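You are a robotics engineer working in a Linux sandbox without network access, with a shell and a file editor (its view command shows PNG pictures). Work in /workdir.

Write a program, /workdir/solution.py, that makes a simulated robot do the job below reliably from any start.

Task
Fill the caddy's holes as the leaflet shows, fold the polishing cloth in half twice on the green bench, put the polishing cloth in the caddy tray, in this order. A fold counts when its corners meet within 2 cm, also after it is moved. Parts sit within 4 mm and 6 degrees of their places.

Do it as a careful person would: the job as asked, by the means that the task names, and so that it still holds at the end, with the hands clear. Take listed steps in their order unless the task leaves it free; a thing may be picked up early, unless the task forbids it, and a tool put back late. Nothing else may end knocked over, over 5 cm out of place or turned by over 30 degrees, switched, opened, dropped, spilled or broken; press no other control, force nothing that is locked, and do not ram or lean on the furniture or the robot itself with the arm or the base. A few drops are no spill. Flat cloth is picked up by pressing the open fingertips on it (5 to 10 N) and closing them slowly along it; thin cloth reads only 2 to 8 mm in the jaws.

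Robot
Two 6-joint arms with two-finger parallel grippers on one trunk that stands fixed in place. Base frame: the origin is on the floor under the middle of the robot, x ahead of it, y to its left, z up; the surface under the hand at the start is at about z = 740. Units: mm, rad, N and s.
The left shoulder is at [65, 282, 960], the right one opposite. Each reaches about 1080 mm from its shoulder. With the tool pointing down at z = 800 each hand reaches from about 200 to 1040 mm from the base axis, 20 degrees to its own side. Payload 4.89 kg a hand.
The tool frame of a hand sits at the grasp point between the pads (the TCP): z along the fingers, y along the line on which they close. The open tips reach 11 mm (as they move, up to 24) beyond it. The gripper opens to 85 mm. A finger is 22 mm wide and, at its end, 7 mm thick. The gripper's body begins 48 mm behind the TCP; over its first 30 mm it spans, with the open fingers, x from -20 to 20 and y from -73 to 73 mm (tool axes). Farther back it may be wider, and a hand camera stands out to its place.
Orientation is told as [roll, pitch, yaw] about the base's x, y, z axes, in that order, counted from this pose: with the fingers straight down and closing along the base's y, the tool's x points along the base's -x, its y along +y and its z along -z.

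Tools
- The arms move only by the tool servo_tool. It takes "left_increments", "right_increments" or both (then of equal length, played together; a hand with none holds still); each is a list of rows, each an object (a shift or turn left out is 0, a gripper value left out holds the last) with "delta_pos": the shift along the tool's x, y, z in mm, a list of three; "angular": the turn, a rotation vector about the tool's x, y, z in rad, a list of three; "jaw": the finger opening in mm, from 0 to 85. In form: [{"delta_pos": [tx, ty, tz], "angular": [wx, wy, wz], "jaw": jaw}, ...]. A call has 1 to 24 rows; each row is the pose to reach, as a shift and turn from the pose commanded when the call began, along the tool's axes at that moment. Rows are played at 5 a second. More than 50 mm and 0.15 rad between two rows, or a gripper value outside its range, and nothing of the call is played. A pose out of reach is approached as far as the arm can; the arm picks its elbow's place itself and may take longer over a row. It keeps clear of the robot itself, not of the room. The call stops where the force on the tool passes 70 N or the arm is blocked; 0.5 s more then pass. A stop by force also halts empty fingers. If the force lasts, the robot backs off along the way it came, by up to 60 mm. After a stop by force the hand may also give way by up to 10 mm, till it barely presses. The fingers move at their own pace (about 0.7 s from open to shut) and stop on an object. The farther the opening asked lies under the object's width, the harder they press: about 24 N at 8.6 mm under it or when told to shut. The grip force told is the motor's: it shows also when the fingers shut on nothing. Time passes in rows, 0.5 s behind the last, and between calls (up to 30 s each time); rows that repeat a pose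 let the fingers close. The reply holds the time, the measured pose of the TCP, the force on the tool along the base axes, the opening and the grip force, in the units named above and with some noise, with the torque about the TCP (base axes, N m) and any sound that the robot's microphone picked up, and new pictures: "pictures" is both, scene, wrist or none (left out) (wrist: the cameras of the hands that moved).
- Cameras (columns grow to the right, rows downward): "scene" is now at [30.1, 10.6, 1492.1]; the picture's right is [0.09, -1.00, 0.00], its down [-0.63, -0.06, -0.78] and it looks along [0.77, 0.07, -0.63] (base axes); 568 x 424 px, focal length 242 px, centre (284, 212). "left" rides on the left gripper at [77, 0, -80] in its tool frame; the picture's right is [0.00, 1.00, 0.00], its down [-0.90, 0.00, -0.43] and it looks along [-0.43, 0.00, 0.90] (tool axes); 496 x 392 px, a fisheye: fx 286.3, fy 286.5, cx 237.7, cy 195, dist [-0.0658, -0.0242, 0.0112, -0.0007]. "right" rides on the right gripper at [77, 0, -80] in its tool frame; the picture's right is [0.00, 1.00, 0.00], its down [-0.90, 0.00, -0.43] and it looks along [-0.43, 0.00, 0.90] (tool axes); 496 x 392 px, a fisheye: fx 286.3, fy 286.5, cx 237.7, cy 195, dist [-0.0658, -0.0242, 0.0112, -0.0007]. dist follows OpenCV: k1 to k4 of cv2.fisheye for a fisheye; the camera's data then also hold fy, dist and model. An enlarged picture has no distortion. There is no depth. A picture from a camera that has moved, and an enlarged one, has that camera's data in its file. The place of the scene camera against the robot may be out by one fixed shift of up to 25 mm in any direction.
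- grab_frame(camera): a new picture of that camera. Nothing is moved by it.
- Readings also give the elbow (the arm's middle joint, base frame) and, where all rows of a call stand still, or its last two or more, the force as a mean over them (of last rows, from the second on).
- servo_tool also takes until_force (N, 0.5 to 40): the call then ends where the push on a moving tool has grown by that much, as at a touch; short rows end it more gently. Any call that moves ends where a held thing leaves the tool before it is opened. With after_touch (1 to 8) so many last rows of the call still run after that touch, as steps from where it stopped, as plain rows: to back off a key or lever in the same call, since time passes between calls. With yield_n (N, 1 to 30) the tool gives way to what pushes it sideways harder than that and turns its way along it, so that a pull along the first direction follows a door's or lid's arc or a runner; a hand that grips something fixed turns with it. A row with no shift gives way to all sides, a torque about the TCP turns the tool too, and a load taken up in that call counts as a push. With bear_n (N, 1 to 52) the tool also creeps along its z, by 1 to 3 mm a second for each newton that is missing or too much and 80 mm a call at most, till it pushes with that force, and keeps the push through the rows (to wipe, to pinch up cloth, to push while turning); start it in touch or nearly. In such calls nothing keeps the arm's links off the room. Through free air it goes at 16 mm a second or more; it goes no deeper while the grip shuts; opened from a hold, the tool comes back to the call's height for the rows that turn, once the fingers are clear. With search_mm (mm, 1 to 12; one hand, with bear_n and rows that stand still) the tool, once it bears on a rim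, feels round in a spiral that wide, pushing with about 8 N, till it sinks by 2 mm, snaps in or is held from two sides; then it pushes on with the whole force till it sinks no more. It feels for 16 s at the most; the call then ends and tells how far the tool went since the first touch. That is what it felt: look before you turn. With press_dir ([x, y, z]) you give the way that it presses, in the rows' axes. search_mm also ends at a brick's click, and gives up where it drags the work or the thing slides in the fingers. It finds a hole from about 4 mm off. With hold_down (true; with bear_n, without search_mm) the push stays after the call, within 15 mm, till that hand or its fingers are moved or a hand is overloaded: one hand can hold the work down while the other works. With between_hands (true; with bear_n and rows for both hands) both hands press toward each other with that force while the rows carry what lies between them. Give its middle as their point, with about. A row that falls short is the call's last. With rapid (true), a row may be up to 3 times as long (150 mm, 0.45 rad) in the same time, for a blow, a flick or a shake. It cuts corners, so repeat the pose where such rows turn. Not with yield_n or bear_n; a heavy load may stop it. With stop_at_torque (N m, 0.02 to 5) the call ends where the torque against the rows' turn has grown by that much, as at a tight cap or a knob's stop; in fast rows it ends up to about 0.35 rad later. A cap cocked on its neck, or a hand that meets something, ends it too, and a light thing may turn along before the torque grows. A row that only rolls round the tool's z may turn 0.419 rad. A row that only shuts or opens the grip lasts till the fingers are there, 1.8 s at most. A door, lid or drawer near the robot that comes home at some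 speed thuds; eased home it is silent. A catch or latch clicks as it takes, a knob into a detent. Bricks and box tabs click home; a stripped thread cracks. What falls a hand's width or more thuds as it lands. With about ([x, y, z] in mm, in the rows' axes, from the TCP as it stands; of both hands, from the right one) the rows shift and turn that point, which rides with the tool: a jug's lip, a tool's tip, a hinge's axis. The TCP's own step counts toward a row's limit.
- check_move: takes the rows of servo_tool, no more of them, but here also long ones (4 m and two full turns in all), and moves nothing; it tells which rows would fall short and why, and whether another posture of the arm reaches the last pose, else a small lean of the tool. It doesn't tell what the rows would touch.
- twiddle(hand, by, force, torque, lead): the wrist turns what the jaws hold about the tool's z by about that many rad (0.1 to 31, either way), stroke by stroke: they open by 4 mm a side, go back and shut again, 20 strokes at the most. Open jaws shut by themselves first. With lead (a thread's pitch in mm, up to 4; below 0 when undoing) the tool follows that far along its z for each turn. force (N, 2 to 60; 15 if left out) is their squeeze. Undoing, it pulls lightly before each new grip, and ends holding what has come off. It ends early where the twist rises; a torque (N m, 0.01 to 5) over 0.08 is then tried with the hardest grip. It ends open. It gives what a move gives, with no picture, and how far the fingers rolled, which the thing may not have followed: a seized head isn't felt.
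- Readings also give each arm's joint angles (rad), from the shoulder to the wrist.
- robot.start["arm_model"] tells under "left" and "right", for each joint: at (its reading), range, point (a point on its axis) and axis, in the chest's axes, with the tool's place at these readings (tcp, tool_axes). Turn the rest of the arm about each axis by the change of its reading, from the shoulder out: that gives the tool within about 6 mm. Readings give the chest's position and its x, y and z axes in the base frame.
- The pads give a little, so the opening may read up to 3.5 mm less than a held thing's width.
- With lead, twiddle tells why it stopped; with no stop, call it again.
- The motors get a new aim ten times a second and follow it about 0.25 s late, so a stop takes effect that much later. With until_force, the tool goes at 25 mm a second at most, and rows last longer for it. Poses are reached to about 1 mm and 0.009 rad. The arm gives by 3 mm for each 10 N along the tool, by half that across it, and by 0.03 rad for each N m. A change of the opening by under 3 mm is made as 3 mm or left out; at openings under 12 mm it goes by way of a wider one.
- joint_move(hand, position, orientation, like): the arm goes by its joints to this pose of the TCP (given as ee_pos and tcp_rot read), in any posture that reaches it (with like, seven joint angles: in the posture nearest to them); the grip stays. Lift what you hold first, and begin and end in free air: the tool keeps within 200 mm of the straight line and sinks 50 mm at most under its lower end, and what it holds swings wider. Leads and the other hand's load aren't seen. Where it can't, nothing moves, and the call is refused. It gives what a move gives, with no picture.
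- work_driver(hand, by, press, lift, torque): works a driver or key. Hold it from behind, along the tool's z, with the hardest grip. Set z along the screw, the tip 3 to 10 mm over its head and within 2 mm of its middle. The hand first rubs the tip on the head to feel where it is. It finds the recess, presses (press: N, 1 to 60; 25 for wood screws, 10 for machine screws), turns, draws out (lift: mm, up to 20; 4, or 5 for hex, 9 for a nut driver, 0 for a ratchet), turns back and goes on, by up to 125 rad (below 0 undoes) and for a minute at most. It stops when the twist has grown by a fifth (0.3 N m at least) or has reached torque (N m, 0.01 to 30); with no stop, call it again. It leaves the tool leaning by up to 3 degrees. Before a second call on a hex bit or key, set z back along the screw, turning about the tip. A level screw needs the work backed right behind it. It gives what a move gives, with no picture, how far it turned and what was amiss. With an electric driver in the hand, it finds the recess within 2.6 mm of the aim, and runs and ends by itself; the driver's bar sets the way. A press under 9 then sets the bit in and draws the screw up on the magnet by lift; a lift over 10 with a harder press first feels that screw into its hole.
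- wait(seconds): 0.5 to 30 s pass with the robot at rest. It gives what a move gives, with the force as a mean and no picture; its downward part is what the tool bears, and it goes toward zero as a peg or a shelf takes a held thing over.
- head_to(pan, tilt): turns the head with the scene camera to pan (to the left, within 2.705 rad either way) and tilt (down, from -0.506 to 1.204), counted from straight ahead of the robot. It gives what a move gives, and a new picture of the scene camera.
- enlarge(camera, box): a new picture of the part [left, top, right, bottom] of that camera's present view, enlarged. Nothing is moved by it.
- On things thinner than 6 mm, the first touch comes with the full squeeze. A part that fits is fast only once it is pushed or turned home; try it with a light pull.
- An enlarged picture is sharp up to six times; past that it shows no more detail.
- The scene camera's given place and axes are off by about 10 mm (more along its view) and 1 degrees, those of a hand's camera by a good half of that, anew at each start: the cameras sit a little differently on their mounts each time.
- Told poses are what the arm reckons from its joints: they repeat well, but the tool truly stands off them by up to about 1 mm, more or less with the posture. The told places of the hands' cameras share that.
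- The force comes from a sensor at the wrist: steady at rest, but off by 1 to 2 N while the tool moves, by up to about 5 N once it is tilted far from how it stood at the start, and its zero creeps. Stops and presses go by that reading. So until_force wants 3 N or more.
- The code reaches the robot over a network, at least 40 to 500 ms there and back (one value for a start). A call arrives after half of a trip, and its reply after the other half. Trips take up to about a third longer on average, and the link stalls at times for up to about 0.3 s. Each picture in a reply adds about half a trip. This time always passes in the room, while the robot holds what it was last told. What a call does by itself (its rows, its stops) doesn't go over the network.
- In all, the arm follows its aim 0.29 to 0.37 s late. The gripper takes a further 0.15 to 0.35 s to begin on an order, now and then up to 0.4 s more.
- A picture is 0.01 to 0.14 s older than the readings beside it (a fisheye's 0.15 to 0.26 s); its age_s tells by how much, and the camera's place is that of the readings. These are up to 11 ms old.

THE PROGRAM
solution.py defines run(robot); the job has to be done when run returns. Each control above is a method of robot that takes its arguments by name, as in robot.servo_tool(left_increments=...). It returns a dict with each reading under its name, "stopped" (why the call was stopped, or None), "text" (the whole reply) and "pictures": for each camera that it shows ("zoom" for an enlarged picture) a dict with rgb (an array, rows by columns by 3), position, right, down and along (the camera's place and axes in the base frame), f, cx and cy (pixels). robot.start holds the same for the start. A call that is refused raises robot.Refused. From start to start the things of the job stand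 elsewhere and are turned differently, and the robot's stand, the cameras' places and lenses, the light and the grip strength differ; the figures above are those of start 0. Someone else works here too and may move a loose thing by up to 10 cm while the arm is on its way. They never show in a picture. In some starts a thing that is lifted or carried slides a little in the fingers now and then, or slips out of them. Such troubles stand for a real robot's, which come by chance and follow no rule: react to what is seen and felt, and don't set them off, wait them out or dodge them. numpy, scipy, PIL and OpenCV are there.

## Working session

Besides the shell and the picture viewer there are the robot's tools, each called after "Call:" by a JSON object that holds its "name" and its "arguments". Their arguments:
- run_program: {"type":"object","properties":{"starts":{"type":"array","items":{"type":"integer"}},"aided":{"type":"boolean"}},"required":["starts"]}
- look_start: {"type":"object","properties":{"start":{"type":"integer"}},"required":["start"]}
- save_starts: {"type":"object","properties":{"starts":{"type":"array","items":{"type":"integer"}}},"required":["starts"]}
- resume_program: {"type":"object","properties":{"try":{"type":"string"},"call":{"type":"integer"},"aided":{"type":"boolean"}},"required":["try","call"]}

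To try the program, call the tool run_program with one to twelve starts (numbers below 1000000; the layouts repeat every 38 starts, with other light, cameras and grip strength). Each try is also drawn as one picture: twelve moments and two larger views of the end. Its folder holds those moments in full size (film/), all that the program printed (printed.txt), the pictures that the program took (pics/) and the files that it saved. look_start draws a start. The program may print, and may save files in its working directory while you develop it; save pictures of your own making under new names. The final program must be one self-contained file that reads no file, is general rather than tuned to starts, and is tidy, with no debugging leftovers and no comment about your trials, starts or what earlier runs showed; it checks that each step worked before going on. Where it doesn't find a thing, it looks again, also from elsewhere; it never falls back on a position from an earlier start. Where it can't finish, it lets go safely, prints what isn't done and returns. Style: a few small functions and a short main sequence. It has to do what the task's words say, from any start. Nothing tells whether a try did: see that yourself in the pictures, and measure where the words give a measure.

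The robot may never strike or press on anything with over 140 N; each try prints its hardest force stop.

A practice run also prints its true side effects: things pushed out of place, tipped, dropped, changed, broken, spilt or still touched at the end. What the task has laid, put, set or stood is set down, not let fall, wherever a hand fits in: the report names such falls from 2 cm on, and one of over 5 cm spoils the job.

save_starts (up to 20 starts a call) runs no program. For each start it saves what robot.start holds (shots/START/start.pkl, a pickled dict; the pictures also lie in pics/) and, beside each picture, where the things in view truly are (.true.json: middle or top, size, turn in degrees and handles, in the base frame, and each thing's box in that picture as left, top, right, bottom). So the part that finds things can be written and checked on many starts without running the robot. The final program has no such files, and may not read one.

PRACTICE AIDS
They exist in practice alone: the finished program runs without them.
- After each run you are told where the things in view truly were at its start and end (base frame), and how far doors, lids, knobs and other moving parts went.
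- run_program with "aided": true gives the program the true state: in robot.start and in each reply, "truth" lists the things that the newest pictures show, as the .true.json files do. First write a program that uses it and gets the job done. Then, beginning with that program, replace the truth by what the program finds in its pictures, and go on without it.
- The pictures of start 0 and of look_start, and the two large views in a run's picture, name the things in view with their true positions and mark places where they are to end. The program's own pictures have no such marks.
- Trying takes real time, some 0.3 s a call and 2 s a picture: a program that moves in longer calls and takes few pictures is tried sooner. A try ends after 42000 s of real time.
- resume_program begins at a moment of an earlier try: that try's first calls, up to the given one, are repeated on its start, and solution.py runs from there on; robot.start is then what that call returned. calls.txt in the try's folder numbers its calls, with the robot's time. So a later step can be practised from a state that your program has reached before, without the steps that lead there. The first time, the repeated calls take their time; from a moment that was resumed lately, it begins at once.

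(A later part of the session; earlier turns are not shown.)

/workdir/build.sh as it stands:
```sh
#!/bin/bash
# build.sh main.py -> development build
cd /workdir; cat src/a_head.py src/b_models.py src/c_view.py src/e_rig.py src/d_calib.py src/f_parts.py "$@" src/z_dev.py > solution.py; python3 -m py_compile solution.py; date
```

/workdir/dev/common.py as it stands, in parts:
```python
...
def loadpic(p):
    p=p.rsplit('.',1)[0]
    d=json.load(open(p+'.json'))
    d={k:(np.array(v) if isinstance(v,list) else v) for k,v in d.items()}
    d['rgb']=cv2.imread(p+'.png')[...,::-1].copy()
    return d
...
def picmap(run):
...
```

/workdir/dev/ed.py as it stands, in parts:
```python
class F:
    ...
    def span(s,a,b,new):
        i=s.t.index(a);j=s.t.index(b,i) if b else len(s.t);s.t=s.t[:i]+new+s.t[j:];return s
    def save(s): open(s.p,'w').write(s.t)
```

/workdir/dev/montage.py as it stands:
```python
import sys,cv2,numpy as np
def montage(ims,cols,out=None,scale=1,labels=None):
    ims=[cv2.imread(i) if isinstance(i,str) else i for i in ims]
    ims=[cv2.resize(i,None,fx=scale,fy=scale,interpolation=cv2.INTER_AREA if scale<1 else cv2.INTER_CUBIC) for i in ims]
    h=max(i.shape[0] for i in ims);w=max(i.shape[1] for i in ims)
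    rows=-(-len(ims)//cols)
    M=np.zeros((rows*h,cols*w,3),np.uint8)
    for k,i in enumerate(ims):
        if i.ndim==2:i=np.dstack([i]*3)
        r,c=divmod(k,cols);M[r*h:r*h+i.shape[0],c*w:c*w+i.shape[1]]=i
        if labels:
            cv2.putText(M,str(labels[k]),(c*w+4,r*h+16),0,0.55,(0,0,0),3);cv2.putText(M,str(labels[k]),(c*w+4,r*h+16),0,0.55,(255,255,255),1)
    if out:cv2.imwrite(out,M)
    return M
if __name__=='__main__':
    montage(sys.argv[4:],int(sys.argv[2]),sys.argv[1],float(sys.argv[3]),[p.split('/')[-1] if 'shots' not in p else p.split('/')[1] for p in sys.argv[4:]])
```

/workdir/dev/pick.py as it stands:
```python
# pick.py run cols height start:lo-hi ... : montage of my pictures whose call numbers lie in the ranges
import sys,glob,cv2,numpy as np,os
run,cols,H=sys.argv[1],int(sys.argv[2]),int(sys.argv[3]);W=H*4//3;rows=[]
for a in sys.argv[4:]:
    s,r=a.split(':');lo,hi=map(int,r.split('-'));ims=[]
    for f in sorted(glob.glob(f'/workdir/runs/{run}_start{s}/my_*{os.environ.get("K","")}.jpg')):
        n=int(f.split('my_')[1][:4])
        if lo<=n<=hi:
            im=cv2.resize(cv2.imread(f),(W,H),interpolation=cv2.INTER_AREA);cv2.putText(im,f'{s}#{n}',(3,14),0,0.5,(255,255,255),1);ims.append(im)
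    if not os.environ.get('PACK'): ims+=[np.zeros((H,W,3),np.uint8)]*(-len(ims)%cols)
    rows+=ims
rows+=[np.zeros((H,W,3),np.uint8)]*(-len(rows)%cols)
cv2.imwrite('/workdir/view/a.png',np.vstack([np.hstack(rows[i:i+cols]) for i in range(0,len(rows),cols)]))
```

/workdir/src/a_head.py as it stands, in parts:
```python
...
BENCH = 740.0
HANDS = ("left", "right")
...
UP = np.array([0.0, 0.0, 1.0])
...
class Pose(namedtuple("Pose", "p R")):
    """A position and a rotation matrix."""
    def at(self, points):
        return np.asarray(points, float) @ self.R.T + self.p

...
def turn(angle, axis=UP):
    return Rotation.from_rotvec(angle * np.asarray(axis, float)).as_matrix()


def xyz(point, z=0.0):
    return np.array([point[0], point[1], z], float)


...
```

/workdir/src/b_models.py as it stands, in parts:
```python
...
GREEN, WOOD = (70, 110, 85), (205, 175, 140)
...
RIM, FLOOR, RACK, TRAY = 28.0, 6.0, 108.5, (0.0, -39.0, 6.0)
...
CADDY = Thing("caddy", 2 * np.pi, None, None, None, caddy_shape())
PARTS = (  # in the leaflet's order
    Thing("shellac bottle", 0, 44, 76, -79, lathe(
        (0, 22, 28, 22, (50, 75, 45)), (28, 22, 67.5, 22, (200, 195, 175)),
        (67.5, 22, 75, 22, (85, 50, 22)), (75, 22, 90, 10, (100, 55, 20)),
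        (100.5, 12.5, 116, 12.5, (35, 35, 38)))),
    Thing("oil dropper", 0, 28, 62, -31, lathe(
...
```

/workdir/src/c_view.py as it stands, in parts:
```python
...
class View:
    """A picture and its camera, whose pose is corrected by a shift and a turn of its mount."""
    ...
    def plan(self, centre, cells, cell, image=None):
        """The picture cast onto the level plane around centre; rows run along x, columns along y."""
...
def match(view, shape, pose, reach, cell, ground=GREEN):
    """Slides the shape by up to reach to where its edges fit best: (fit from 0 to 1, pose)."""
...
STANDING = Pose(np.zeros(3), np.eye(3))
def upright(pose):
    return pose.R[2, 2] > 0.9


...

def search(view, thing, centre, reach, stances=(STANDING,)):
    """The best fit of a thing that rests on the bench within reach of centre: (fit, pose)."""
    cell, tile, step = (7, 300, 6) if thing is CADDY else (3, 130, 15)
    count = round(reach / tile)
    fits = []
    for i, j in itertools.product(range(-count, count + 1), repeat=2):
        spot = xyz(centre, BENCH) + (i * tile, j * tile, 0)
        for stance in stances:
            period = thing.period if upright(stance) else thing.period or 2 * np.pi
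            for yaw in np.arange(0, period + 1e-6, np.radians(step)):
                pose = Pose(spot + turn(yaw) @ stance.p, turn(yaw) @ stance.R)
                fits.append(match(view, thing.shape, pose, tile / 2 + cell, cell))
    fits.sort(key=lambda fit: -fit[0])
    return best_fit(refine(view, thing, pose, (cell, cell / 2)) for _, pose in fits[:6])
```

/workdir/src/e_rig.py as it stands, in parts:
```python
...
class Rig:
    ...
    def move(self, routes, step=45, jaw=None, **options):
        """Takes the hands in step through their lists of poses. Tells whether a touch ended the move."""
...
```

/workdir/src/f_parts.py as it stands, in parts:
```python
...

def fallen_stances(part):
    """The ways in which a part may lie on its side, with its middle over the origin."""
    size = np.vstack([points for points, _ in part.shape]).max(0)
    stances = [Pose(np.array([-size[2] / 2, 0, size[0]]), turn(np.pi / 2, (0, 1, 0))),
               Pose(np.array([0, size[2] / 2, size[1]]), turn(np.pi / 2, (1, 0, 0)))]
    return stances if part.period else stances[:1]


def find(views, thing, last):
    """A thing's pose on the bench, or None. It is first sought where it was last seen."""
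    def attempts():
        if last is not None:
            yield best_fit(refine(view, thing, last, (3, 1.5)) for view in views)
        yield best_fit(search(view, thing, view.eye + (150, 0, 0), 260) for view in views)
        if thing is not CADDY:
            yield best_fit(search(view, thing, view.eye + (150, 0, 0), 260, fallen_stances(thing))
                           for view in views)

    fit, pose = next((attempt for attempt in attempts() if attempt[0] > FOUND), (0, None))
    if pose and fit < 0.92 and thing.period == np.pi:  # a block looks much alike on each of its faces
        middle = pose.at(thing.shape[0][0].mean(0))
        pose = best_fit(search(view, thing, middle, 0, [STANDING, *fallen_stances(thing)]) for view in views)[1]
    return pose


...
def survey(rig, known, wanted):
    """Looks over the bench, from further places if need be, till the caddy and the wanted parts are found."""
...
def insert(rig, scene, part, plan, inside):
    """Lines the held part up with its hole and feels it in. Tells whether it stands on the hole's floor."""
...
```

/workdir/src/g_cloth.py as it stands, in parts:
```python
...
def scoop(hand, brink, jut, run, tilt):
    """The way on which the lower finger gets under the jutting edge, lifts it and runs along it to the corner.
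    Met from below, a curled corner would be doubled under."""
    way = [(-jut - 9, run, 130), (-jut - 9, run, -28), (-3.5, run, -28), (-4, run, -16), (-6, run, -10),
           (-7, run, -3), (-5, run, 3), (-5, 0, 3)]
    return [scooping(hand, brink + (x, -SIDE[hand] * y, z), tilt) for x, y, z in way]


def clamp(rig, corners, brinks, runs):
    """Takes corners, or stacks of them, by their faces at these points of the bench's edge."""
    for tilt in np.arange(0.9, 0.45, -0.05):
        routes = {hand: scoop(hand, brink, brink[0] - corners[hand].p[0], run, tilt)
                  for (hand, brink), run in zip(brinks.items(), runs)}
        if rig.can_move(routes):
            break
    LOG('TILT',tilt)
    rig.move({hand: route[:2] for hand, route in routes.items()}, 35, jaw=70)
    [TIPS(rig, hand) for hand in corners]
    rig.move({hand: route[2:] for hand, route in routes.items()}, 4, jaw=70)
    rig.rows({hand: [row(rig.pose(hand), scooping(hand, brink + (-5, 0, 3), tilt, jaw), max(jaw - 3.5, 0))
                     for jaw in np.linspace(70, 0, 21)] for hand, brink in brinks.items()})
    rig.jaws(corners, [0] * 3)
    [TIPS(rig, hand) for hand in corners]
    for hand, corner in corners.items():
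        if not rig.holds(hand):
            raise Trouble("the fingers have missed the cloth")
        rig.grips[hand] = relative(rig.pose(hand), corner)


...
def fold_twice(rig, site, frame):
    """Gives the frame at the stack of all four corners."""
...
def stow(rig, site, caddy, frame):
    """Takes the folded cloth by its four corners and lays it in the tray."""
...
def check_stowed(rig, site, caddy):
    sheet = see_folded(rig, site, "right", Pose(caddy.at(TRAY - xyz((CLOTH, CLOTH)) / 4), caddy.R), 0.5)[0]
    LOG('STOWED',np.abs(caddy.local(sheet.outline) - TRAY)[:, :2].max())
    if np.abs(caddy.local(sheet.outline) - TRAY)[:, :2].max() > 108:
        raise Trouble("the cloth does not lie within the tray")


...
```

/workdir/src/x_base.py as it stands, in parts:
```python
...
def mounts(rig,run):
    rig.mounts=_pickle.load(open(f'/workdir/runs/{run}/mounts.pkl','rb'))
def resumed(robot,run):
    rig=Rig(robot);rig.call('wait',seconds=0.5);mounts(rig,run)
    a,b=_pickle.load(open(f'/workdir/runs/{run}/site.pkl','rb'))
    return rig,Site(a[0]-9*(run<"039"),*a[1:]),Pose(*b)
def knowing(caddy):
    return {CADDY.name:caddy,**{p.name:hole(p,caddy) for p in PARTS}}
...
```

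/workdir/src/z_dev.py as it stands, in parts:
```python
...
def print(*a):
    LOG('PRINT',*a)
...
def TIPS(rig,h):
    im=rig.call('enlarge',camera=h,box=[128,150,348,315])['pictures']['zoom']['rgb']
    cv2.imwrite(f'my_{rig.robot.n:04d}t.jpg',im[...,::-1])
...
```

Call:
{"name": "run_program", "arguments": {"starts": [1,10,20,21,31,44,51,54,66,71], "aided": true}}

```text
start 1: the program ran to its end; ended at 2317 s after 919 calls; force stops 0; side effects: none; picture: runs/088_start1/film.png
truly, at the start (base frame, mm): polishing caddy middle [732.0, -385.0, 754.0], turned -54.0 degrees; shellac bottle middle [827.0, -121.0, 798.0], turned 151.0 degrees; oil dropper middle [768.0, 4.0, 791.0], turned 133.0 degrees; beeswax jar middle [903.0, 161.0, 767.0], turned -93.0 degrees; cork block middle [791.0, 176.0, 762.0], turned 156.0 degrees; polishing cloth middle [660.0, 210.0, 758.0], its own corners [[662.0, 303.0, 741.0], [723.0, 209.0, 743.0], [606.0, 122.0, 741.0], [660.0, 145.0, 785.0]], 19% lying open; green bench top [878.0, -20.0, 740.0], turned -90.0 degrees; caddy tray top [700.0, -408.0, 746.0], turned -54.0 degrees
truly, at the end (base frame, mm): polishing caddy middle [730.0, -385.0, 754.0], turned -54.0 degrees; shellac bottle middle [774.0, -258.0, 804.0], turned 141.0 degrees; oil dropper middle [800.0, -298.0, 797.0], turned 79.0 degrees; beeswax jar middle [832.0, -341.0, 773.0], turned -129.0 degrees; cork block middle [866.0, -390.0, 768.0], turned 125.0 degrees; polishing cloth middle [663.0, 96.0, 742.0], its own corners [[796.0, -48.0, 761.0], [518.0, -50.0, 738.0], [520.0, 240.0, 736.0], [803.0, 233.0, 759.0]], 96% lying open; green bench top [878.0, -20.0, 740.0], turned -90.0 degrees; caddy tray top [698.0, -408.0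, 746.0], turned -54.0 degrees
real 6676

start 10: the program ran to its end; ended at 338 s after 127 calls; force stops 0; side effects: none; picture: runs/088_start10/film.png
truly, at the start (base frame, mm): polishing caddy middle [743.0, -98.0, 754.0], turned 136.0 degrees; shellac bottle middle [869.0, 162.0, 798.0], turned -70.0 degrees; oil dropper middle [849.0, 419.0, 791.0], turned 77.0 degrees; beeswax jar middle [802.0, 243.0, 767.0], turned -69.0 degrees; cork block middle [954.0, 270.0, 762.0], turned -70.0 degrees; polishing cloth middle [639.0, 262.0, 756.0], its own corners [[622.0, 374.0, 741.0], [683.0, 271.0, 741.0], [604.0, 145.0, 741.0], [646.0, 177.0, 767.0]], 22% lying open; green bench top [878.0, 30.0, 740.0], turned -90.0 degrees; caddy tray top [770.0, -70.0, 746.0], turned 136.0 degrees
truly, at the end (base frame, mm): polishing caddy middle [743.0, -98.0, 754.0], turned 136.0 degrees; shellac bottle middle [725.0, -232.0, 804.0], turned -87.0 degrees; oil dropper middle [689.0, -198.0, 797.0], turned -38.0 degrees; beeswax jar middle [650.0, -160.0, 773.0], turned -97.0 degrees; cork block middle [709.0, -89.0, 764.0], turned 76.0 degrees; polishing cloth middle [639.0, 262.0, 756.0], its own corners [[622.0, 374.0, 741.0], [683.0, 271.0, 741.0], [604.0, 145.0, 741.0], [646.0, 177.0, 767.0]], 22% lying open; green bench top [878.0, 30.0, 740.0], turned -90.0 degrees; caddy tray top [770.0, -70.0, 746.0], turned 136.0 degrees
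real 426

start 20: the program ran to its end; ended at 1653 s after 631 calls; force stops 0; side effects: none; picture: runs/088_start20/film.png
truly, at the start (base frame, mm): polishing caddy middle [799.0, -206.0, 754.0], turned 52.0 degrees; shellac bottle middle [908.0, 217.0, 798.0], turned -162.0 degrees; oil dropper middle [1005.0, 275.0, 791.0], turned 15.0 degrees; beeswax jar middle [920.0, 126.0, 767.0], turned -31.0 degrees; cork block middle [813.0, 424.0, 762.0], turned 0.0 degrees; polishing cloth middle [670.0, 174.0, 755.0], its own corners [[632.0, 269.0, 741.0], [715.0, 208.0, 742.0], [642.0, 58.0, 741.0], [657.0, 91.0, 755.0]], 22% lying open; green bench top [928.0, -20.0, 740.0], turned -90.0 degrees; caddy tray top [830.0, -230.0, 746.0], turned 52.0 degrees
truly, at the end (base frame, mm): polishing caddy middle [800.0, -206.0, 754.0], turned 52.0 degrees; shellac bottle middle [666.0, -202.0, 804.0], turned 154.0 degrees; oil dropper middle [696.0, -163.0, 797.0], turned -114.0 degrees; beeswax jar middle [728.0, -121.0, 773.0], turned -9.0 degrees; cork block middle [766.0, -74.0, 768.0], turned 52.0 degrees; polishing cloth middle [705.0, 207.0, 742.0], its own corners [[571.0, 63.0, 727.0], [569.0, 343.0, 757.0], [826.0, 342.0, 750.0], [786.0, 72.0, 754.0]], 86% lying open; green bench top [928.0, -20.0, 740.0], turned -90.0 degrees; caddy tray top [830.0, -230.0, 746.0], turned 52.0 degrees
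real 4219

start 21: the program ran to its end; ended at 1628 s after 611 calls; force stops 0; side effects: none; picture: runs/088_start21/film.png
truly, at the start (base frame, mm): polishing caddy middle [769.0, -308.0, 754.0], turned -95.0 degrees; shellac bottle middle [805.0, 68.0, 798.0], turned -69.0 degrees; oil dropper middle [849.0, 181.0, 791.0], turned -175.0 degrees; beeswax jar middle [917.0, -8.0, 767.0], turned 75.0 degrees; cork block middle [824.0, 323.0, 762.0], turned 154.0 degrees; polishing cloth middle [681.0, 205.0, 758.0], its own corners [[645.0, 290.0, 741.0], [729.0, 226.0, 741.0], [635.0, 100.0, 745.0], [657.0, 126.0, 741.0]], 20% lying open; green bench top [928.0, -70.0, 740.0], turned -90.0 degrees; caddy tray top [730.0, -304.0, 746.0], turned -95.0 degrees
truly, at the end (base frame, mm): polishing caddy middle [769.0, -308.0, 754.0], turned -95.0 degrees; shellac bottle middle [884.0, -237.0, 804.0], turned -89.0 degrees; oil dropper middle [881.0, -286.0, 797.0], turned -150.0 degrees; beeswax jar middle [874.0, -341.0, 773.0], turned 100.0 degrees; cork block middle [871.0, -400.0, 768.0], turned 85.0 degrees; polishing cloth middle [698.0, 92.0, 740.0], its own corners [[839.0, -51.0, 741.0], [843.0, 239.0, 741.0], [560.0, 235.0, 719.0], [558.0, -50.0, 723.0]], 93% lying open; green bench top [928.0, -70.0, 740.0], turned -90.0 degrees; caddy tray top [730.0, -304.0, 746.0], turned -95.0 degrees
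real 3823

start 31: the program ran to its end; ended at 1593 s after 645 calls; force stops 0; side effects: none; picture: runs/088_start31/film.png
truly, at the start (base frame, mm): polishing caddy middle [864.0, -282.0, 754.0], turned -170.0 degrees; shellac bottle middle [765.0, 25.0, 798.0], turned -101.0 degrees; oil dropper middle [922.0, 148.0, 791.0], turned 137.0 degrees; beeswax jar middle [856.0, 296.0, 767.0], turned 123.0 degrees; cork block middle [960.0, -31.0, 762.0], turned 13.0 degrees; polishing cloth middle [731.0, 244.0, 757.0], its own corners [[710.0, 345.0, 741.0], [780.0, 268.0, 742.0], [702.0, 135.0, 741.0], [694.0, 159.0, 766.0]], 21% lying open; green bench top [978.0, -20.0, 740.0], turned -90.0 degrees; caddy tray top [857.0, -243.0, 746.0], turned -170.0 degrees
truly, at the end (base frame, mm): polishing caddy middle [863.0, -283.0, 754.0], turned -169.0 degrees; shellac bottle middle [960.0, -375.0, 804.0], turned -136.0 degrees; oil dropper middle [913.0, -383.0, 797.0], turned 101.0 degrees; beeswax jar middle [858.0, -394.0, 773.0], turned 73.0 degrees; cork block middle [801.0, -405.0, 768.0], turned 10.0 degrees; polishing cloth middle [752.0, 115.0, 742.0], its own corners [[892.0, -26.0, 762.0], [614.0, -19.0, 755.0], [610.0, 262.0, 733.0], [896.0, 253.0, 752.0]], 93% lying open; green bench top [978.0, -20.0, 740.0], turned -90.0 degrees; caddy tray top [855.0, -244.0, 746.0], turned -169.0 degrees
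real 3894

start 44: the program ran to its end; ended at 1396 s after 566 calls; force stops 0; side effects: none; picture: runs/088_start44/film.png
truly, at the start (base frame, mm): polishing caddy middle [736.0, -303.0, 754.0], turned -68.0 degrees; shellac bottle middle [687.0, 294.0, 798.0], turned 48.0 degrees; oil dropper middle [812.0, -75.0, 791.0], turned 28.0 degrees; beeswax jar middle [905.0, 169.0, 767.0], turned -59.0 degrees; cork block middle [791.0, 4.0, 762.0], turned -143.0 degrees; polishing cloth middle [615.0, 138.0, 759.0], its own corners [[590.0, 236.0, 741.0], [662.0, 181.0, 744.0], [576.0, 34.0, 741.0], [648.0, 73.0, 758.0]], 20% lying open; green bench top [878.0, -120.0, 740.0], turned -90.0 degrees; caddy tray top [700.0, -318.0, 746.0], turned -68.0 degrees
truly, at the end (base frame, mm): polishing caddy middle [736.0, -304.0, 754.0], turned -68.0 degrees; shellac bottle middle [806.0, -189.0, 804.0], turned 14.0 degrees; oil dropper middle [824.0, -233.0, 797.0], turned -86.0 degrees; beeswax jar middle [844.0, -286.0, 773.0], turned -113.0 degrees; cork block middle [868.0, -340.0, 768.0], turned 112.0 degrees; polishing cloth middle [645.0, 124.0, 743.0], its own corners [[759.0, -18.0, 742.0], [713.0, 234.0, 749.0], [501.0, 271.0, 737.0], [508.0, -19.0, 731.0]], 85% lying open; green bench top [878.0, -120.0, 740.0], turned -90.0 degrees; caddy tray top [700.0, -318.0, 746.0], turned -68.0 degrees
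real 3453

start 51: the program ran to its end; ended at 1489 s after 575 calls; force stops 0; side effects: none; picture: runs/088_start51/film.png
truly, at the start (base frame, mm): polishing caddy middle [748.0, -189.0, 754.0], turned 132.0 degrees; shellac bottle middle [877.0, 179.0, 798.0], turned 40.0 degrees; oil dropper middle [965.0, 218.0, 791.0], turned 133.0 degrees; beeswax jar middle [703.0, 410.0, 767.0], turned 91.0 degrees; cork block middle [895.0, 268.0, 762.0], turned -11.0 degrees; polishing cloth middle [619.0, 186.0, 755.0], its own corners [[584.0, 304.0, 741.0], [661.0, 225.0, 742.0], [622.0, 45.0, 741.0], [608.0, 105.0, 762.0]], 24% lying open; green bench top [878.0, -20.0, 740.0], turned -90.0 degrees; caddy tray top [777.0, -163.0, 746.0], turned 132.0 degrees
truly, at the end (base frame, mm): polishing caddy middle [748.0, -190.0, 754.0], turned 132.0 degrees; shellac bottle middle [720.0, -322.0, 804.0], turned 6.0 degrees; oil dropper middle [686.0, -285.0, 797.0], turned 85.0 degrees; beeswax jar middle [650.0, -245.0, 773.0], turned 46.0 degrees; cork block middle [611.0, -200.0, 768.0], turned -48.0 degrees; polishing cloth middle [650.0, 219.0, 742.0], its own corners [[505.0, 370.0, 739.0], [517.0, 92.0, 729.0], [790.0, 73.0, 741.0], [743.0, 315.0, 765.0]], 91% lying open; green bench top [878.0, -20.0, 740.0], turned -90.0 degrees; caddy tray top [777.0, -164.0, 746.0], turned 132.0 degrees
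real 3834

start 54: the program ran to its end; ended at 2250 s after 759 calls; force stops 0; side effects: none; picture: runs/088_start54/film.png
truly, at the start (base frame, mm): polishing caddy middle [789.0, -385.0, 754.0], turned -110.0 degrees; shellac bottle middle [847.0, -80.0, 798.0], turned -2.0 degrees; oil dropper middle [783.0, -180.0, 791.0], turned 67.0 degrees; beeswax jar middle [990.0, 134.0, 767.0], turned 23.0 degrees; cork block middle [843.0, 169.0, 762.0], turned 100.0 degrees; polishing cloth middle [741.0, 147.0, 758.0], its own corners [[694.0, 250.0, 741.0], [788.0, 184.0, 743.0], [724.0, 36.0, 751.0], [709.0, 41.0, 741.0]], 28% lying open; caddy tray top [752.0, -372.0, 746.0], turned -110.0 degrees
truly, at the end (base frame, mm): polishing caddy middle [789.0, -385.0, 754.0], turned -110.0 degrees; shellac bottle middle [918.0, -349.0, 804.0], turned -23.0 degrees; oil dropper middle [901.0, -394.0, 797.0], turned 107.0 degrees; beeswax jar middle [881.0, -446.0, 773.0], turned 17.0 degrees; cork block middle [861.0, -500.0, 768.0], turned 69.0 degrees; polishing cloth middle [702.0, 97.0, 742.0], its own corners [[812.0, 241.0, 751.0], [573.0, 242.0, 727.0], [560.0, -48.0, 740.0], [798.0, -14.0, 753.0]], 84% lying open; green bench top [928.0, -70.0, 740.0], turned -90.0 degrees; caddy tray top [752.0, -372.0, 746.0], turned -110.0 degrees
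real 6036

start 66: the program ran to its end; ended at 1414 s after 538 calls; force stops 0; side effects: none; picture: runs/088_start66/film.png
truly, at the start (base frame, mm): polishing caddy middle [749.0, -250.0, 754.0], turned 160.0 degrees; shellac bottle middle [992.0, 289.0, 798.0], turned 69.0 degrees; oil dropper middle [831.0, -11.0, 791.0], turned -168.0 degrees; beeswax jar middle [763.0, 64.0, 767.0], turned -139.0 degrees; cork block middle [862.0, 278.0, 762.0], turned 11.0 degrees; polishing cloth middle [627.0, 310.0, 756.0], its own corners [[590.0, 394.0, 741.0], [680.0, 345.0, 743.0], [610.0, 181.0, 741.0], [623.0, 216.0, 741.0]], 23% lying open; green bench top [878.0, 30.0, 740.0], turned -90.0 degrees; caddy tray top [762.0, -213.0, 746.0], turned 160.0 degrees
truly, at the end (base frame, mm): polishing caddy middle [749.0, -250.0, 754.0], turned 160.0 degrees; shellac bottle middle [786.0, -379.0, 804.0], turned 18.0 degrees; oil dropper middle [740.0, -363.0, 797.0], turned 171.0 degrees; beeswax jar middle [688.0, -343.0, 773.0], turned -175.0 degrees; cork block middle [634.0, -322.0, 768.0], turned -21.0 degrees; polishing cloth middle [659.0, 162.0, 742.0], its own corners [[514.0, 311.0, 739.0], [513.0, 20.0, 749.0], [794.0, 26.0, 759.0], [805.0, 307.0, 741.0]], 96% lying open; green bench top [878.0, 30.0, 740.0], turned -90.0 degrees; caddy tray top [762.0, -213.0, 746.0], turned 160.0 degrees
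real 3587

start 71: the program ran to its end; ended at 1402 s after 545 calls; force stops 0; side effects: none; picture: runs/088_start71/film.png
truly, at the start (base frame, mm): polishing caddy middle [817.0, -279.0, 754.0], turned 28.0 degrees; shellac bottle middle [936.0, -46.0, 798.0], turned -141.0 degrees; oil dropper middle [935.0, 207.0, 791.0], turned -112.0 degrees; beeswax jar middle [915.0, 118.0, 767.0], turned -149.0 degrees; cork block middle [940.0, 326.0, 762.0], turned 138.0 degrees; polishing cloth middle [721.0, 162.0, 757.0], its own corners [[699.0, 260.0, 741.0], [760.0, 208.0, 743.0], [677.0, 58.0, 742.0], [699.0, 76.0, 777.0]], 22% lying open; green bench top [928.0, -20.0, 740.0], turned -90.0 degrees; caddy tray top [835.0, -314.0, 746.0], turned 28.0 degrees
truly, at the end (base frame, mm): polishing caddy middle [817.0, -279.0, 754.0], turned 28.0 degrees; shellac bottle middle [697.0, -218.0, 804.0], turned -144.0 degrees; oil dropper middle [738.0, -198.0, 797.0], turned -114.0 degrees; beeswax jar middle [787.0, -171.0, 773.0], turned -151.0 degrees; cork block middle [840.0, -144.0, 768.0], turned -152.0 degrees; polishing cloth middle [701.0, 129.0, 742.0], its own corners [[836.0, -23.0, 744.0], [560.0, 2.0, 763.0], [565.0, 287.0, 744.0], [837.0, 257.0, 758.0]], 93% lying open; green bench top [928.0, -20.0, 740.0], turned -90.0 degrees; caddy tray top [835.0, -314.0, 746.0], turned 28.0 degrees
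real 3643
```

```bash
cd /workdir; grep -h PRINT runs/088_start*/log.txt | sort | uniq -c | sort -rn | cut -c1-150; grep -h TILT runs/088_start*/log.txt | sort | uniq -c; n=$(grep -n "ENTER clamp" runs/088_start21/log.txt | head -1 | cut -d: -f1); sed -n "$((n-3)),$((n+32))p" runs/088_start21/log.txt | grep -v "TRUE [^p]" | grep -v enlar| cut -c1-260
```

```text
     28 PRINT Trying again: stopped in row 6 (left hand): the arm was blocked (arm near the other arm); the commanded pose is now the measured one
      9 PRINT Trying again: stopped in row 1 (left hand): the arm was blocked (arm near the other arm); the commanded pose is now the measured one
      9 PRINT Not done: the cloth does not lie folded in the tray
      4 PRINT Trying again: stopped in row 2 (left hand): the arm was blocked (arm near the other arm); the commanded pose is now the measured one
      1 PRINT Trying again: the cloth does not come to lie flat
      1 PRINT Trying again: stopped in row 5 (left hand): the arm was blocked (arm near the other arm); the commanded pose is now the measured one
      1 PRINT Trying again: stopped in row 4 (left hand): the held thing left the tool; the commanded pose is now the measured one
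      1 PRINT Trying again: stopped in row 3 (left hand): the held thing left the tool; the commanded pose is now the measured one
      1 PRINT Trying again: stopped in row 23 (right hand): the held thing left the tool; the commanded pose is now the measured one
      1 PRINT Trying again: stopped in row 16 (left hand): the held thing left the tool; the commanded pose is now the measured one
      1 PRINT Not done: not found: cork block
     42 TILT 0.9
CLOSE [570. -51.] (564,-48) d2 off[  4. 283.]
JUT 577.0 579.0 578.0
EXIT slide_edge_out
ENTER clamp
  #181 check t=None/791  every row is in reach
TILT 0.9
  #182 servo t=472.5/792 L24 [609.8 186.1 874.9] [  9  -1 -15] F[0.2 -0.4 1.0] w70.6 g0 R24 [608.1 4.4 874.8] [-9 -1 18] F[-0.7 0.1 0.1] w69.8 g0  stops so far: 1 stopped in row 6 (left hand): the arm was blocked (arm near the other arm); the commanded pose is
PRINT Trying again: stopped in row 6 (left hand): the arm was blocked (arm near the other arm); the commanded pose is now the measured one
  #183 servo t=474.7/793 L2 [610.2 186.1 874.7] [  9  -1 -15] F[0.0 0.3 1.0] w12.2 g0 R2 [608.6 4.2 874.6] [-9 -1 18] F[-0.3 -0.1 -0.2] w11.9 g0  stops so far: 1
  #184 servo t=476.7/794 L4 [610.3 187.4 874.5] [  9  -1 -15] F[0.5 -0.1 1.1] w29.9 g0 R4 [609.5 3.1 874.7] [-9 -1 18] F[-0.5 0.1 -0.2] w29.9 g0  stops so far: 1
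  #185 servo t=479.5/796 L9 [608.2 180.9 1024.2] [  9  -1 -15] F[0.9 -0.3 0.5] w29.9 g0 R9 [606.3 9.9 1024.7] [-9 -1 18] F[-0.1 0.1 -0.9] w29.9 g0  stops so far: 1
  #186 servo t=482.2/797 L7 [719.9 219.9 1199.9] [0 0 0] F[0.3 0.2 0.8] w85.3 g0 R7 [720.0 -220.3 1199.5] [0 0 0] F[0.2 0.0 -0.4] w85.0 g0  stops so far: 1
  #187 servo t=483.4/799 L1 [720.2 219.8 1200.1] [0 0 0] F[0.5 0.2 0.7] w85.3 g0 R1 [720.0 -219.9 1199.3] [0 0 0] F[0.2 0.0 -0.6] w85.0 g0 {'pictures': 'wrist'} stops so far: 1
  #188 servo t=485.4/801 L1 [720.2 219.9 1200.1] [0 0 0] F[0.6 0.3 0.7] w85.3 g0 {'pictures': 'wrist'} stops so far: 1
SITE 569.0 -90
  #189 servo t=489.1/803 L8 [724.8 94.8 1172.1] [  0   6 -15] F[0.7 -0.1 0.7] w85.3 g0 R8 [540.6 -519.0 1120.4] [0 0 0] F[0.4 -0.2 -0.5] w85.0 g0  stops so far: 1
  #190 servo t=491.2/805 L1 [724.6 94.0 1172.2] [  0   6 -15] F[0.8 -0.7 0.3] w85.3 g0 {'pictures': 'wrist'} stops so far: 1
SHEET 0.96 (855,245) d9 (569,-45) d27 (852,-40) d27 (568,237) d44
ENTER pinch_up left tip_pinch
  #191 servo t=497.1/809 L19 [819.0 217.5 849.5] [   0    0 -141] F[0.3 0.1 1.1] w85.3 g0 R19 [539.1 -520.9 1120.3] [0 0 0] F[0.2 -0.1 -0.4] w85.0 g0  stops so far: 1
  #192 servo t=498.3/810 L1 [819.0 217.5 849.6] [   0    0 -141] F[0.5 -0.3 1.0] w85.3 g0 {'pictures': 'wrist'} stops so far: 1
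CLOSE [854.6 244.8] (855,245) d2 off[  0. 282.]
  #193 servo t=501.0/812 L4 [852.4 242.1 797.0] [   0    1 -142] F[0.1 0.0 1.2] w43.6 g0  stops so far: 1
  #194 servo t=503.4/814 L7 [851.8 242.3 766.9] [   0    0 -142] F[0.8 0.3 0.8] w43.6 g0 {'until_force': 6} stops so far: 1
  #195 servo t=514.4/838 L18 [851.4 242.9 763.9] [   0    0 -142] F[-0.9 2.8 7.9] w2.2 g5 {'bear_n': 7} stops so far: 1
      TRUE polishing cloth [[564, -52, 734], [849, -31, 758], [853, 244, 748], [564, 240, 740]] 0.95 758.0
  #196 servo t=515.8/843 L2 [851.0 241.8 766.0] [   0    0 -142] F[0.5 -0.1 -1.0] w2.2 g5  stops so far: 1
      TRUE polishing cloth [[564, -52, 734], [849, -31, 758], [853, 243, 750], [564, 240, 740]] 0.95 758.0
EXIT pinch_up
ENTER lay_by_one left
  #197 servo t=517.0/846 R1 [540.0 -519.8 1120.1] [0 0 0] F[0.0 -0.1 -0.6] w85.0 g0  stops so far: 1
  #198 servo t=522.9/863 L24 [509.9 -18.9 1085.6] [  0   0 -90] F[0.8 0.0 0.9] w2.2 g5  stops so far: 1
      TRUE polishing cloth [[482, -59, 678], [483, -10, 818], [510, -17, 1070], [559, -26, 805]] 0.1 1075.0
  #199 servo t=528.0/879 L21 [859.3 310.8 773.9] [  0   0 -90] F[0.3 -0.8 1.0] w2.2 g5  stops so far: 1
      TRUE polishing cloth [[661, -46, 742], [743, 96, 741], [859, 312, 758], [825, 98, 740]] 0.52 768.0
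EXIT lay_by_one
```

```bash
cd /workdir && cat src/x2.py; sed -n '/plan cork/,$p' runs/088_start10/log.txt | grep -v "TRUE [^c]" | cut -c1-200 | tail -22
```

```text
def run(robot):
    rig,site,caddy=resumed(robot,'082_start1')
    rig.move({'left':[parked('left')]})
    hand='right';brink=np.array([528.5,-39.5,740])
    for tilt,gap in ((45,70),(45,14)):
        R=slanted(hand,brink,0,np.radians(tilt)).R
        def at(jaw,x=-5,y=0,z=3): return Pose(brink+(x,SIDE[hand]*y,z)+R@(0,SIDE[hand]*jaw/2,-tips(jaw)),R)
        def close(js,y): rig.rows({hand:[row(rig.pose(hand),at(j+3.5,y=y),j) for j in js]+[row(rig.pose(hand),at(js[-1],y=y),js[-1])]});TIPS(rig,hand)
        rig.move({hand:[at(70,-30,-65,130),at(70,-30,-65,-28)]},35,jaw=70)
        rig.move({hand:[at(70,-3.5,-65,-28)]},8,jaw=70)
        rig.move({hand:[at(70,x,-65,z) for x,z in ((-4,-16),(-6,-10),(-7,-3),(-5,3))]},4,jaw=70);TIPS(rig,hand)
        if gap<70: close(np.arange(66.5,gap-1,-3.5),-65)
        for y in (-35,-18,0):
            rig.move({hand:[at(gap,y=y)]},4,jaw=gap);TIPS(rig,hand)
        if gap==70: close(np.arange(66.5,13,-3.5),0)
        close((10.5,7,3.5,0,0,0),0)
        _b.print(rig.pose(hand).local(own()[1]).round())
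        rig.jaws([hand],[40,40]);rig.move({hand:[rig.pose(hand).shifted((-40,0,0)),rig.pose(hand).shifted((-40,0,100))]})
        _b.print(own()[1])
      TRUE cork block [953.0, 270.0, 842.0] -69.0 0
  #110 servo t=265.9/337 L17 [608.8 -118.4 853.5] [  0  -4 -44] F[-0.2 0.6 0.2] w59.2 g0  stopped in row 16 (left hand): the held thing left the tool; the commanded pose is now the measured one
      TRUE cork block [709.0, -89.0, 764.0] 76.0 90
PRINT Trying again: stopped in row 16 (left hand): the held thing left the tool; the commanded pose is now the measured one
  #111 servo t=267.5/338 L2 [608.4 -118.8 853.6] [  0  -4 -44] F[-0.4 0.8 0.3] w74.2 g0 
  #112 servo t=268.9/339 L3 [608.4 -119.1 909.0] [  0  -4 -44] F[-0.7 0.7 -0.2] w74.2 g0 
  #113 servo t=270.0/340 R2 [539.4 -519.8 1119.2] [0 0 0] F[-0.2 -0.2 0.1] w85.1 g0 
  #114 servo t=271.0/341 R1 [539.4 -519.8 1119.2] [0 0 0] F[-0.1 -0.3 0.0] w85.1 g0 
  #115 servo t=274.2/343 L11 [719.8 220.1 1200.7] [0 0 0] F[-0.7 0.1 0.8] w85.1 g0 R11 [720.2 -219.8 1199.5] [0 0 0] F[-0.6 -0.1 0.0] w85.1 g0 
  #116 servo t=275.2/344 L1 [719.9 219.8 1200.4] [0 0 0] F[-0.6 0.2 0.4] w85.1 g0 R1 [720.1 -219.9 1199.5] [0 0 0] F[-0.6 0.0 0.1] w85.1 g0 {'pictures': 'wrist'}
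  #117 servo t=289.2/363 L4 [799.7 150.4 1061.1] [0 0 0] F[-0.4 0.7 -0.1] w85.1 g0 R4 [800.2 -149.8 1060.0] [0 0 0] F[-0.1 -0.3 0.2] w85.1 g0 
  #118 servo t=291.0/364 L1 [800.6 150.5 1060.3] [0 0 0] F[-0.3 0.6 0.2] w85.1 g0 R1 [800.2 -149.8 1060.0] [0 0 0] F[-0.1 -0.1 0.2] w85.1 g0 {'pictures': 'wrist'}
  #119 servo t=304.7/383 L7 [759.9 430.0 1100.3] [0 0 0] F[-0.2 0.4 -0.1] w85.1 g0 R7 [758.2 -430.6 1099.8] [0 0 0] F[-0.4 0.0 0.0] w85.1 g0 
  #120 servo t=305.6/385 L1 [760.1 429.5 1100.0] [0 0 0] F[-0.1 0.3 -0.1] w85.1 g0 R1 [758.4 -430.2 1099.6] [0 0 0] F[-0.5 0.2 -0.1] w85.1 g0 {'pictures': 'wrist'}
  #121 servo t=318.7/403 L7 [599.9 160.0 1079.8] [0 0 0] F[-0.4 1.1 0.1] w85.1 g0 R7 [599.1 -160.3 1079.2] [0 0 0] F[-0.2 0.2 0.4] w85.1 g0 
  #122 servo t=319.7/404 L1 [600.0 160.4 1080.2] [0 0 0] F[0.0 1.0 0.2] w85.1 g0 R1 [599.3 -160.9 1079.4] [0 0 0] F[-0.2 -0.1 0.5] w85.1 g0 {'pictures': 'wrist'}
PRINT Not done: not found: cork block
  #123 servo t=332.3/423 L2 [600.0 160.4 1080.1] [0 0 0] F[0.0 1.0 0.4] w85.1 g0 
  #124 servo t=333.3/423 L1 [600.0 160.4 1080.1] [0 0 0] F[-0.1 0.9 0.2] w85.1 g0 
  #125 servo t=334.5/424 R2 [599.3 -160.9 1079.3] [0 0 0] F[-0.3 0.1 0.4] w85.1 g0 
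  #126 servo t=335.5/425 R1 [599.3 -160.9 1079.3] [0 0 0] F[-0.3 0.1 0.4] w85.1 g0 
  #127 servo t=338.1/426 L9 [541.0 520.9 1120.1] [0 0 0] F[-0.4 0.4 0.5] w85.1 g0 R9 [540.3 -519.8 1121.5] [0 0 0] F[-0.1 0.3 -0.4] w85.1 g0 
```

```bash
cd /workdir && python3 - <<'E'
import sys;sys.path.insert(0,'dev');from ed import F
F('g_cloth.py').rep("way = [(-jut - 9, run, 130), (-jut - 9, run, -28)","way = [(-jut - 9, -40, 130), (-jut - 9, run, -28)").rep('''    rig.move({hand: route[:2] for hand, route in routes.items()}, 35, jaw=70)
    [TIPS(rig, hand) for hand in corners]
    rig.move({hand: route[2:] for hand, route in routes.items()}, 4, jaw=70)
''','''    rig.move({hand: route[:1] for hand, route in routes.items()}, 35, jaw=70)
    for hand, route in routes.items():
        rig.move({hand: route[1:2]}, 35, jaw=70)
        rig.move({hand: route[2:]}, 4, jaw=70)
        TIPS(rig, hand)
''').save()
E
cat > src/x2.py <<'E'
def run(robot):
    rig,site,caddy=resumed(robot,'082_start1')
    known=knowing(caddy)
    frame=Pose(np.array([515.,95,740]),np.eye(3))
    try:
        frame=fold_twice(rig,site,frame)
        stow(rig, site, survey(rig, known, ()).places[CADDY.name], frame)
        check_stowed(rig, site, survey(rig, known, ()).places[CADDY.name])
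    except Trouble as t: print(t)
E
./build.sh src/g_cloth.py src/x_base.py src/x2.py
```

```text
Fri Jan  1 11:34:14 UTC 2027
```

Call:
{"name": "resume_program", "arguments": {"try": "082_start1", "call": 209, "aided": true}}

```text
start 1: the program ran to its end; ended at 750 s after 113 calls; force stops 0; side effects: none; picture: runs/089_start1/film.png
truly, at the start (base frame, mm): polishing caddy middle [732.0, -385.0, 754.0], turned -54.0 degrees; shellac bottle middle [827.0, -121.0, 798.0], turned 151.0 degrees; oil dropper middle [768.0, 4.0, 791.0], turned 133.0 degrees; beeswax jar middle [903.0, 161.0, 767.0], turned -93.0 degrees; cork block middle [791.0, 176.0, 762.0], turned 156.0 degrees; polishing cloth middle [660.0, 210.0, 758.0], its own corners [[662.0, 303.0, 741.0], [723.0, 209.0, 743.0], [606.0, 122.0, 741.0], [660.0, 145.0, 785.0]], 19% lying open; green bench top [878.0, -20.0, 740.0], turned -90.0 degrees; caddy tray top [700.0, -408.0, 746.0], turned -54.0 degrees
truly, at the end (base frame, mm): polishing caddy middle [730.0, -385.0, 754.0], turned -54.0 degrees; shellac bottle middle [773.0, -257.0, 804.0], turned 142.0 degrees; oil dropper middle [801.0, -297.0, 797.0], turned 79.0 degrees; beeswax jar middle [832.0, -342.0, 773.0], turned -132.0 degrees; cork block middle [868.0, -389.0, 768.0], turned 125.0 degrees; polishing cloth middle [700.0, -409.0, 749.0], its own corners [[715.0, -313.0, 747.0], [715.0, -314.0, 751.0], [712.0, -312.0, 751.0], [706.0, -314.0, 749.0]], 26% lying open; green bench top [878.0, -20.0, 740.0], turned -90.0 degrees; caddy tray top [699.0, -408.0, 746.0], turned -54.0 degrees
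real 708
```

```bash
cd /workdir; grep -e FOLDED -e TILT -e OBLONG -e PRINT -e STOWED runs/089_start1/log.txt; PACK=1 K='t' python3 dev/pick.py 089 7 150 1:0-200
```

```text
TILT 0.9
FOLDED 297.0 [[-4, 146, 9], [-11, -145, 4], [-10, -146, 4], [0, 148, 4]]
OBLONG 0.51 1.02 0.51 0.97 152.26 302.68
OBLONG 0.51 1.01 0.51 0.97 152.25 301.23
TILT 0.9
FOLDED 148.5 [[-2, 74, 1], [-2, 75, 5], [-4, 75, 4], [-7, 66, 2]]
OBLONG 0.52 0.52 0.26 0.97 154.35 155.04
OBLONG 0.52 0.51 0.26 0.97 153.62 152.87
TILT 0.9
OBLONG 0.5 0.5 0.24 0.98 148.67 147.68
STOWED 80.42
```

View /workdir/view/a.png

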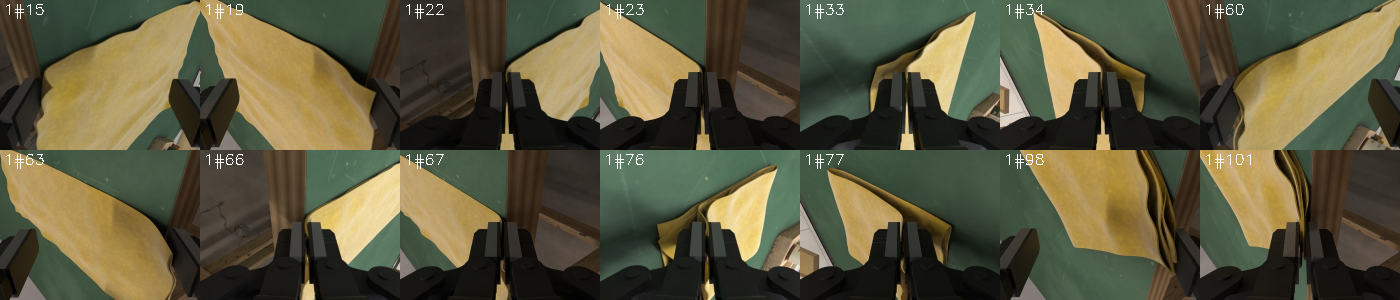

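```bash
cd /workdir && cat dev/common.py | head -40; for r in 088_start10 070_start8 029_start3 082_start21; do ls runs/$r/pics/*.png | tail -9 | sed 's/.*pics.//' | tr '\n' ' '; ls runs/$r/mounts.pkl; tail -30 runs/$r/log.txt | grep PRINT; done
```

```text
import json,pickle,sys,glob,os
import numpy as np,cv2
sys.path.insert(0,'/workdir/dev')
from montage import montage
np.set_printoptions(precision=2,suppress=True,linewidth=200)
def truth(s):
    T={}
    for c in ['scene','left','right']:
        for t in json.load(open(f'/workdir/shots/{s}/pics/000_{c}.true.json'))['things']: T[t['name']]=t
    return T
def start(s): return pickle.load(open(f'/workdir/shots/{s}/start.pkl','rb'))
def loadpic(p):
    p=p.rsplit('.',1)[0]
    d=json.load(open(p+'.json'))
    d={k:(np.array(v) if isinstance(v,list) else v) for k,v in d.items()}
    d['rgb']=cv2.imread(p+'.png')[...,::-1].copy()
    return d
def project(pic,P):
    d=np.asarray(P,float)-pic['position']
    x,y,z=d@pic['right'],d@pic['down'],d@pic['along']
    if pic.get('model')=='fisheye':
        r=np.hypot(x,y)+1e-9;t=np.arctan2(r,z);k=pic['dist']
        s=t*(1+k[0]*t**2+k[1]*t**4+k[2]*t**6+k[3]*t**8)/r
    else: s=1/np.maximum(z,1e-6)
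    return np.stack([pic['cx']+pic['f']*x*s,pic['cy']+pic.get('fy',pic['f'])*y*s],-1)
def ortho(pic,c,half,z,res=1):
    g=np.arange(half,-half,-res)
    X,Y=np.meshgrid(c[0]+g,c[1]+g,indexing='ij')
    uv=project(pic,np.stack([X,Y,np.full_like(X,z)],-1)).astype(np.float32)
    return cv2.remap(pic['rgb'],uv[...,0],uv[...,1],cv2.INTER_CUBIC)
import re
def picmap(run):
    "call number -> {camera: path}"
    run=run if run.startswith('/') else '/workdir/runs/'+run
    calls=[int(re.match(r'\s*#(\d+)',l)[1]) for l in open(run+'/log.txt') if l.startswith('  #') and ("'pictures'" in l or re.match(r'\s*#\d+ (enlar|grab_|head_)',l))]
    G={}
    for f in sorted(glob.glob(run+'/pics/*.png'),key=lambda f:int(os.path.basename(f).split('_')[0])):
        n,c=os.path.basename(f)[:-4].split('_',1)
        G.setdefault(int(n),{})[c]=f
    return dict(zip(calls,list(G.values())[-len(calls):]))
132_left.png 143_left.png 143_right.png 146_left.png 146_right.png 149_left.png 149_right.png 151_left.png 151_right.png runs/088_start10/mounts.pkl
PRINT Trying again: stopped in row 16 (left hand): the held thing left the tool; the commanded pose is now the measured one
PRINT Not done: not found: cork block
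128_right.png 139_left.png 139_right.png 142_left.png 142_right.png 144_left.png 144_right.png 147_left.png 147_right.png runs/070_start8/mounts.pkl
PRINT Trying again: stopped in row 11 (right hand): the held thing left the tool; the commanded pose is now the measured one
PRINT Not done: not found: beeswax jar
192_left.png 192_right.png 203_zoom.png 209_left.png 209_right.png 220_zoom.png 225_left.png 225_right.png 235_zoom.png runs/029_start3/mounts.pkl
120_right.png 145_left.png 145_right.png 148_left.png 148_right.png 150_left.png 150_right.png 153_left.png 153_right.png runs/082_start21/mounts.pkl
PRINT Not done: not found: beeswax jar
```

```bash
cd /workdir && python3 - <<'E'
import sys;sys.path.insert(0,'dev');from ed import F
F('c_view.py').rep("pose.R[2, 2] > 0.9\n","pose.R[2, 2] > 0.99\n").rep("stances=(STANDING,)):","stances=(STANDING,), ground=GREEN):").rep("tile / 2 + cell, cell))","tile / 2 + cell, cell, ground))").rep("(cell, cell / 2)) for","(cell, cell / 2), ground) for").save()
F('f_parts.py').span('def fallen_stances','def find(','''def foot(part, pose):
    """The height of a part's lowest point."""
    return min(pose.at(points)[:, 2].min() for points, _ in part.shape)


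def fallen_stances(part, tilts=(90,), floor=0.0):
    """The ways in which a part may lie with these tilts in degrees, with its middle over the origin."""
    middle = max(points[:, 2].max() for points, _ in part.shape) / 2 * UP
    turns = [turn(np.radians(tilt), axis) for tilt in tilts for axis in ((0, 1, 0), (1, 0, 0))[:2 if part.period else 1]]
    return [Pose(xyz(-R @ middle, floor - foot(part, Pose(np.zeros(3), R))), R) for R in turns]


''').save()
E
cat > dev/tray.py <<'E'
import sys,time;sys.path.insert(0,'/workdir/dev')
from common import *
src=''.join(open(f'/workdir/src/{n}.py').read() for n in 'a_head b_models c_view e_rig d_calib f_parts g_cloth'.split())
LOG=lambda *a:None
exec(src)
import ast
def case(run,n):
    T={};k=0
    for l in open(f'/workdir/runs/{run}/log.txt'):
        if m:=re.match(r'  #(\d+) ',l): k=int(m[1])
        if k>n+8: break
        if m:=re.match(r'      TRUE (shellac bottle|oil dropper|beeswax jar|cork block|polishing caddy) (\[.*\]) (\S+) (\S+)',l): T[m[1]]=(np.array(ast.literal_eval(m[2])),m[3],m[4])
    mo=pickle.load(open(f'/workdir/runs/{run}/mounts.pkl','rb'))
    V=[[View(loadpic(p[h]),mo[h]) for h in HANDS] for c,p in picmap(run).items() if c>n and len(p)==2][:4]
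    c=T['polishing caddy']
    return V,Pose(xyz(c[0],BENCH),turn(np.radians(float(c[1])))),T
CASES=[('088_start10',110,3),('070_start8',105,2),('029_start3',91,3),('082_start21',112,2)]
if __name__=='__main__':
    ims=[]
    for run,n,k in CASES:
        V,caddy,T=case(run,n);part=PARTS[k];print(run,T[part.name])
        for views in V[:2]:
            for v in views:
                t=time.time()
                fit,pose=search(v,part,caddy.p,130,fallen_stances(part,(0,20,45,70,90,120,150,180) if not part.period else (0,20,45,70,90),FLOOR),WOOD)
                mid=pose.at(max(p[:,2].max() for p,_ in part.shape)/2*UP)
                print('  ',round(fit,2),mid,np.degrees(np.arccos(pose.R[2,2])).round(),round(time.time()-t))
                ims.append(v.plan(T[part.name][0],80,1.0)[::-1,::-1,::-1])
    cv2.imwrite('/workdir/view/a.png',np.vstack([np.hstack(ims[i:i+8]) for i in (0,8)]))
E
timeout 560 python3 dev/tray.py
```

```text
088_start10 (array([709., -89., 764.]), '76.0', '90')
   0.74 [708.96 -90.41 764.  ] 90.0 8
   0.93 [708.01 -89.09 764.  ] 90.0 8
   0.75 [708.47 -90.03 764.  ] 90.0 8
   0.91 [708.29 -89.33 764.  ] 90.0 7
070_start8 (array([ 862., -295.,  783.]), '113.0', '124')
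   0.23 [ 567.13 -290.07  780.61] 70.0 10
   0.68 [ 858.17 -296.86  783.  ] 120.0 10
   0.38 [ 832.17 -293.62  774.  ] 90.0 13
   0.59 [ 858.77 -295.59  783.  ] 120.0 12
029_start3 (array([ 710., -218.,  779.]), '47.0', '20')
   0.83 [ 709.7  -217.37  779.11] 20.0 8
   0.63 [ 711.06 -218.96  768.5 ] 0.0 8
   0.81 [ 709.99 -216.41  779.11] 20.0 10
   0.78 [ 710.49 -222.53  768.5 ] nan 9
082_start21 (array([ 879., -346.,  782.]), '90.0', '32')
   0.38 [ 872.39 -351.94  784.18] 45.0 10
   0.69 [ 882.69 -347.99  780.61] 20.0 11
   0.3 [ 627.96 -225.03  780.61] 70.0 12
   0.62 [ 882.97 -348.37  780.61] 20.0 11/workdir/dev/tray.py:27: RuntimeWarning: invalid value encountered in arccos
  print('  ',round(fit,2),mid,np.degrees(np.arccos(pose.R[2,2])).round(),round(time.time()-t))
```

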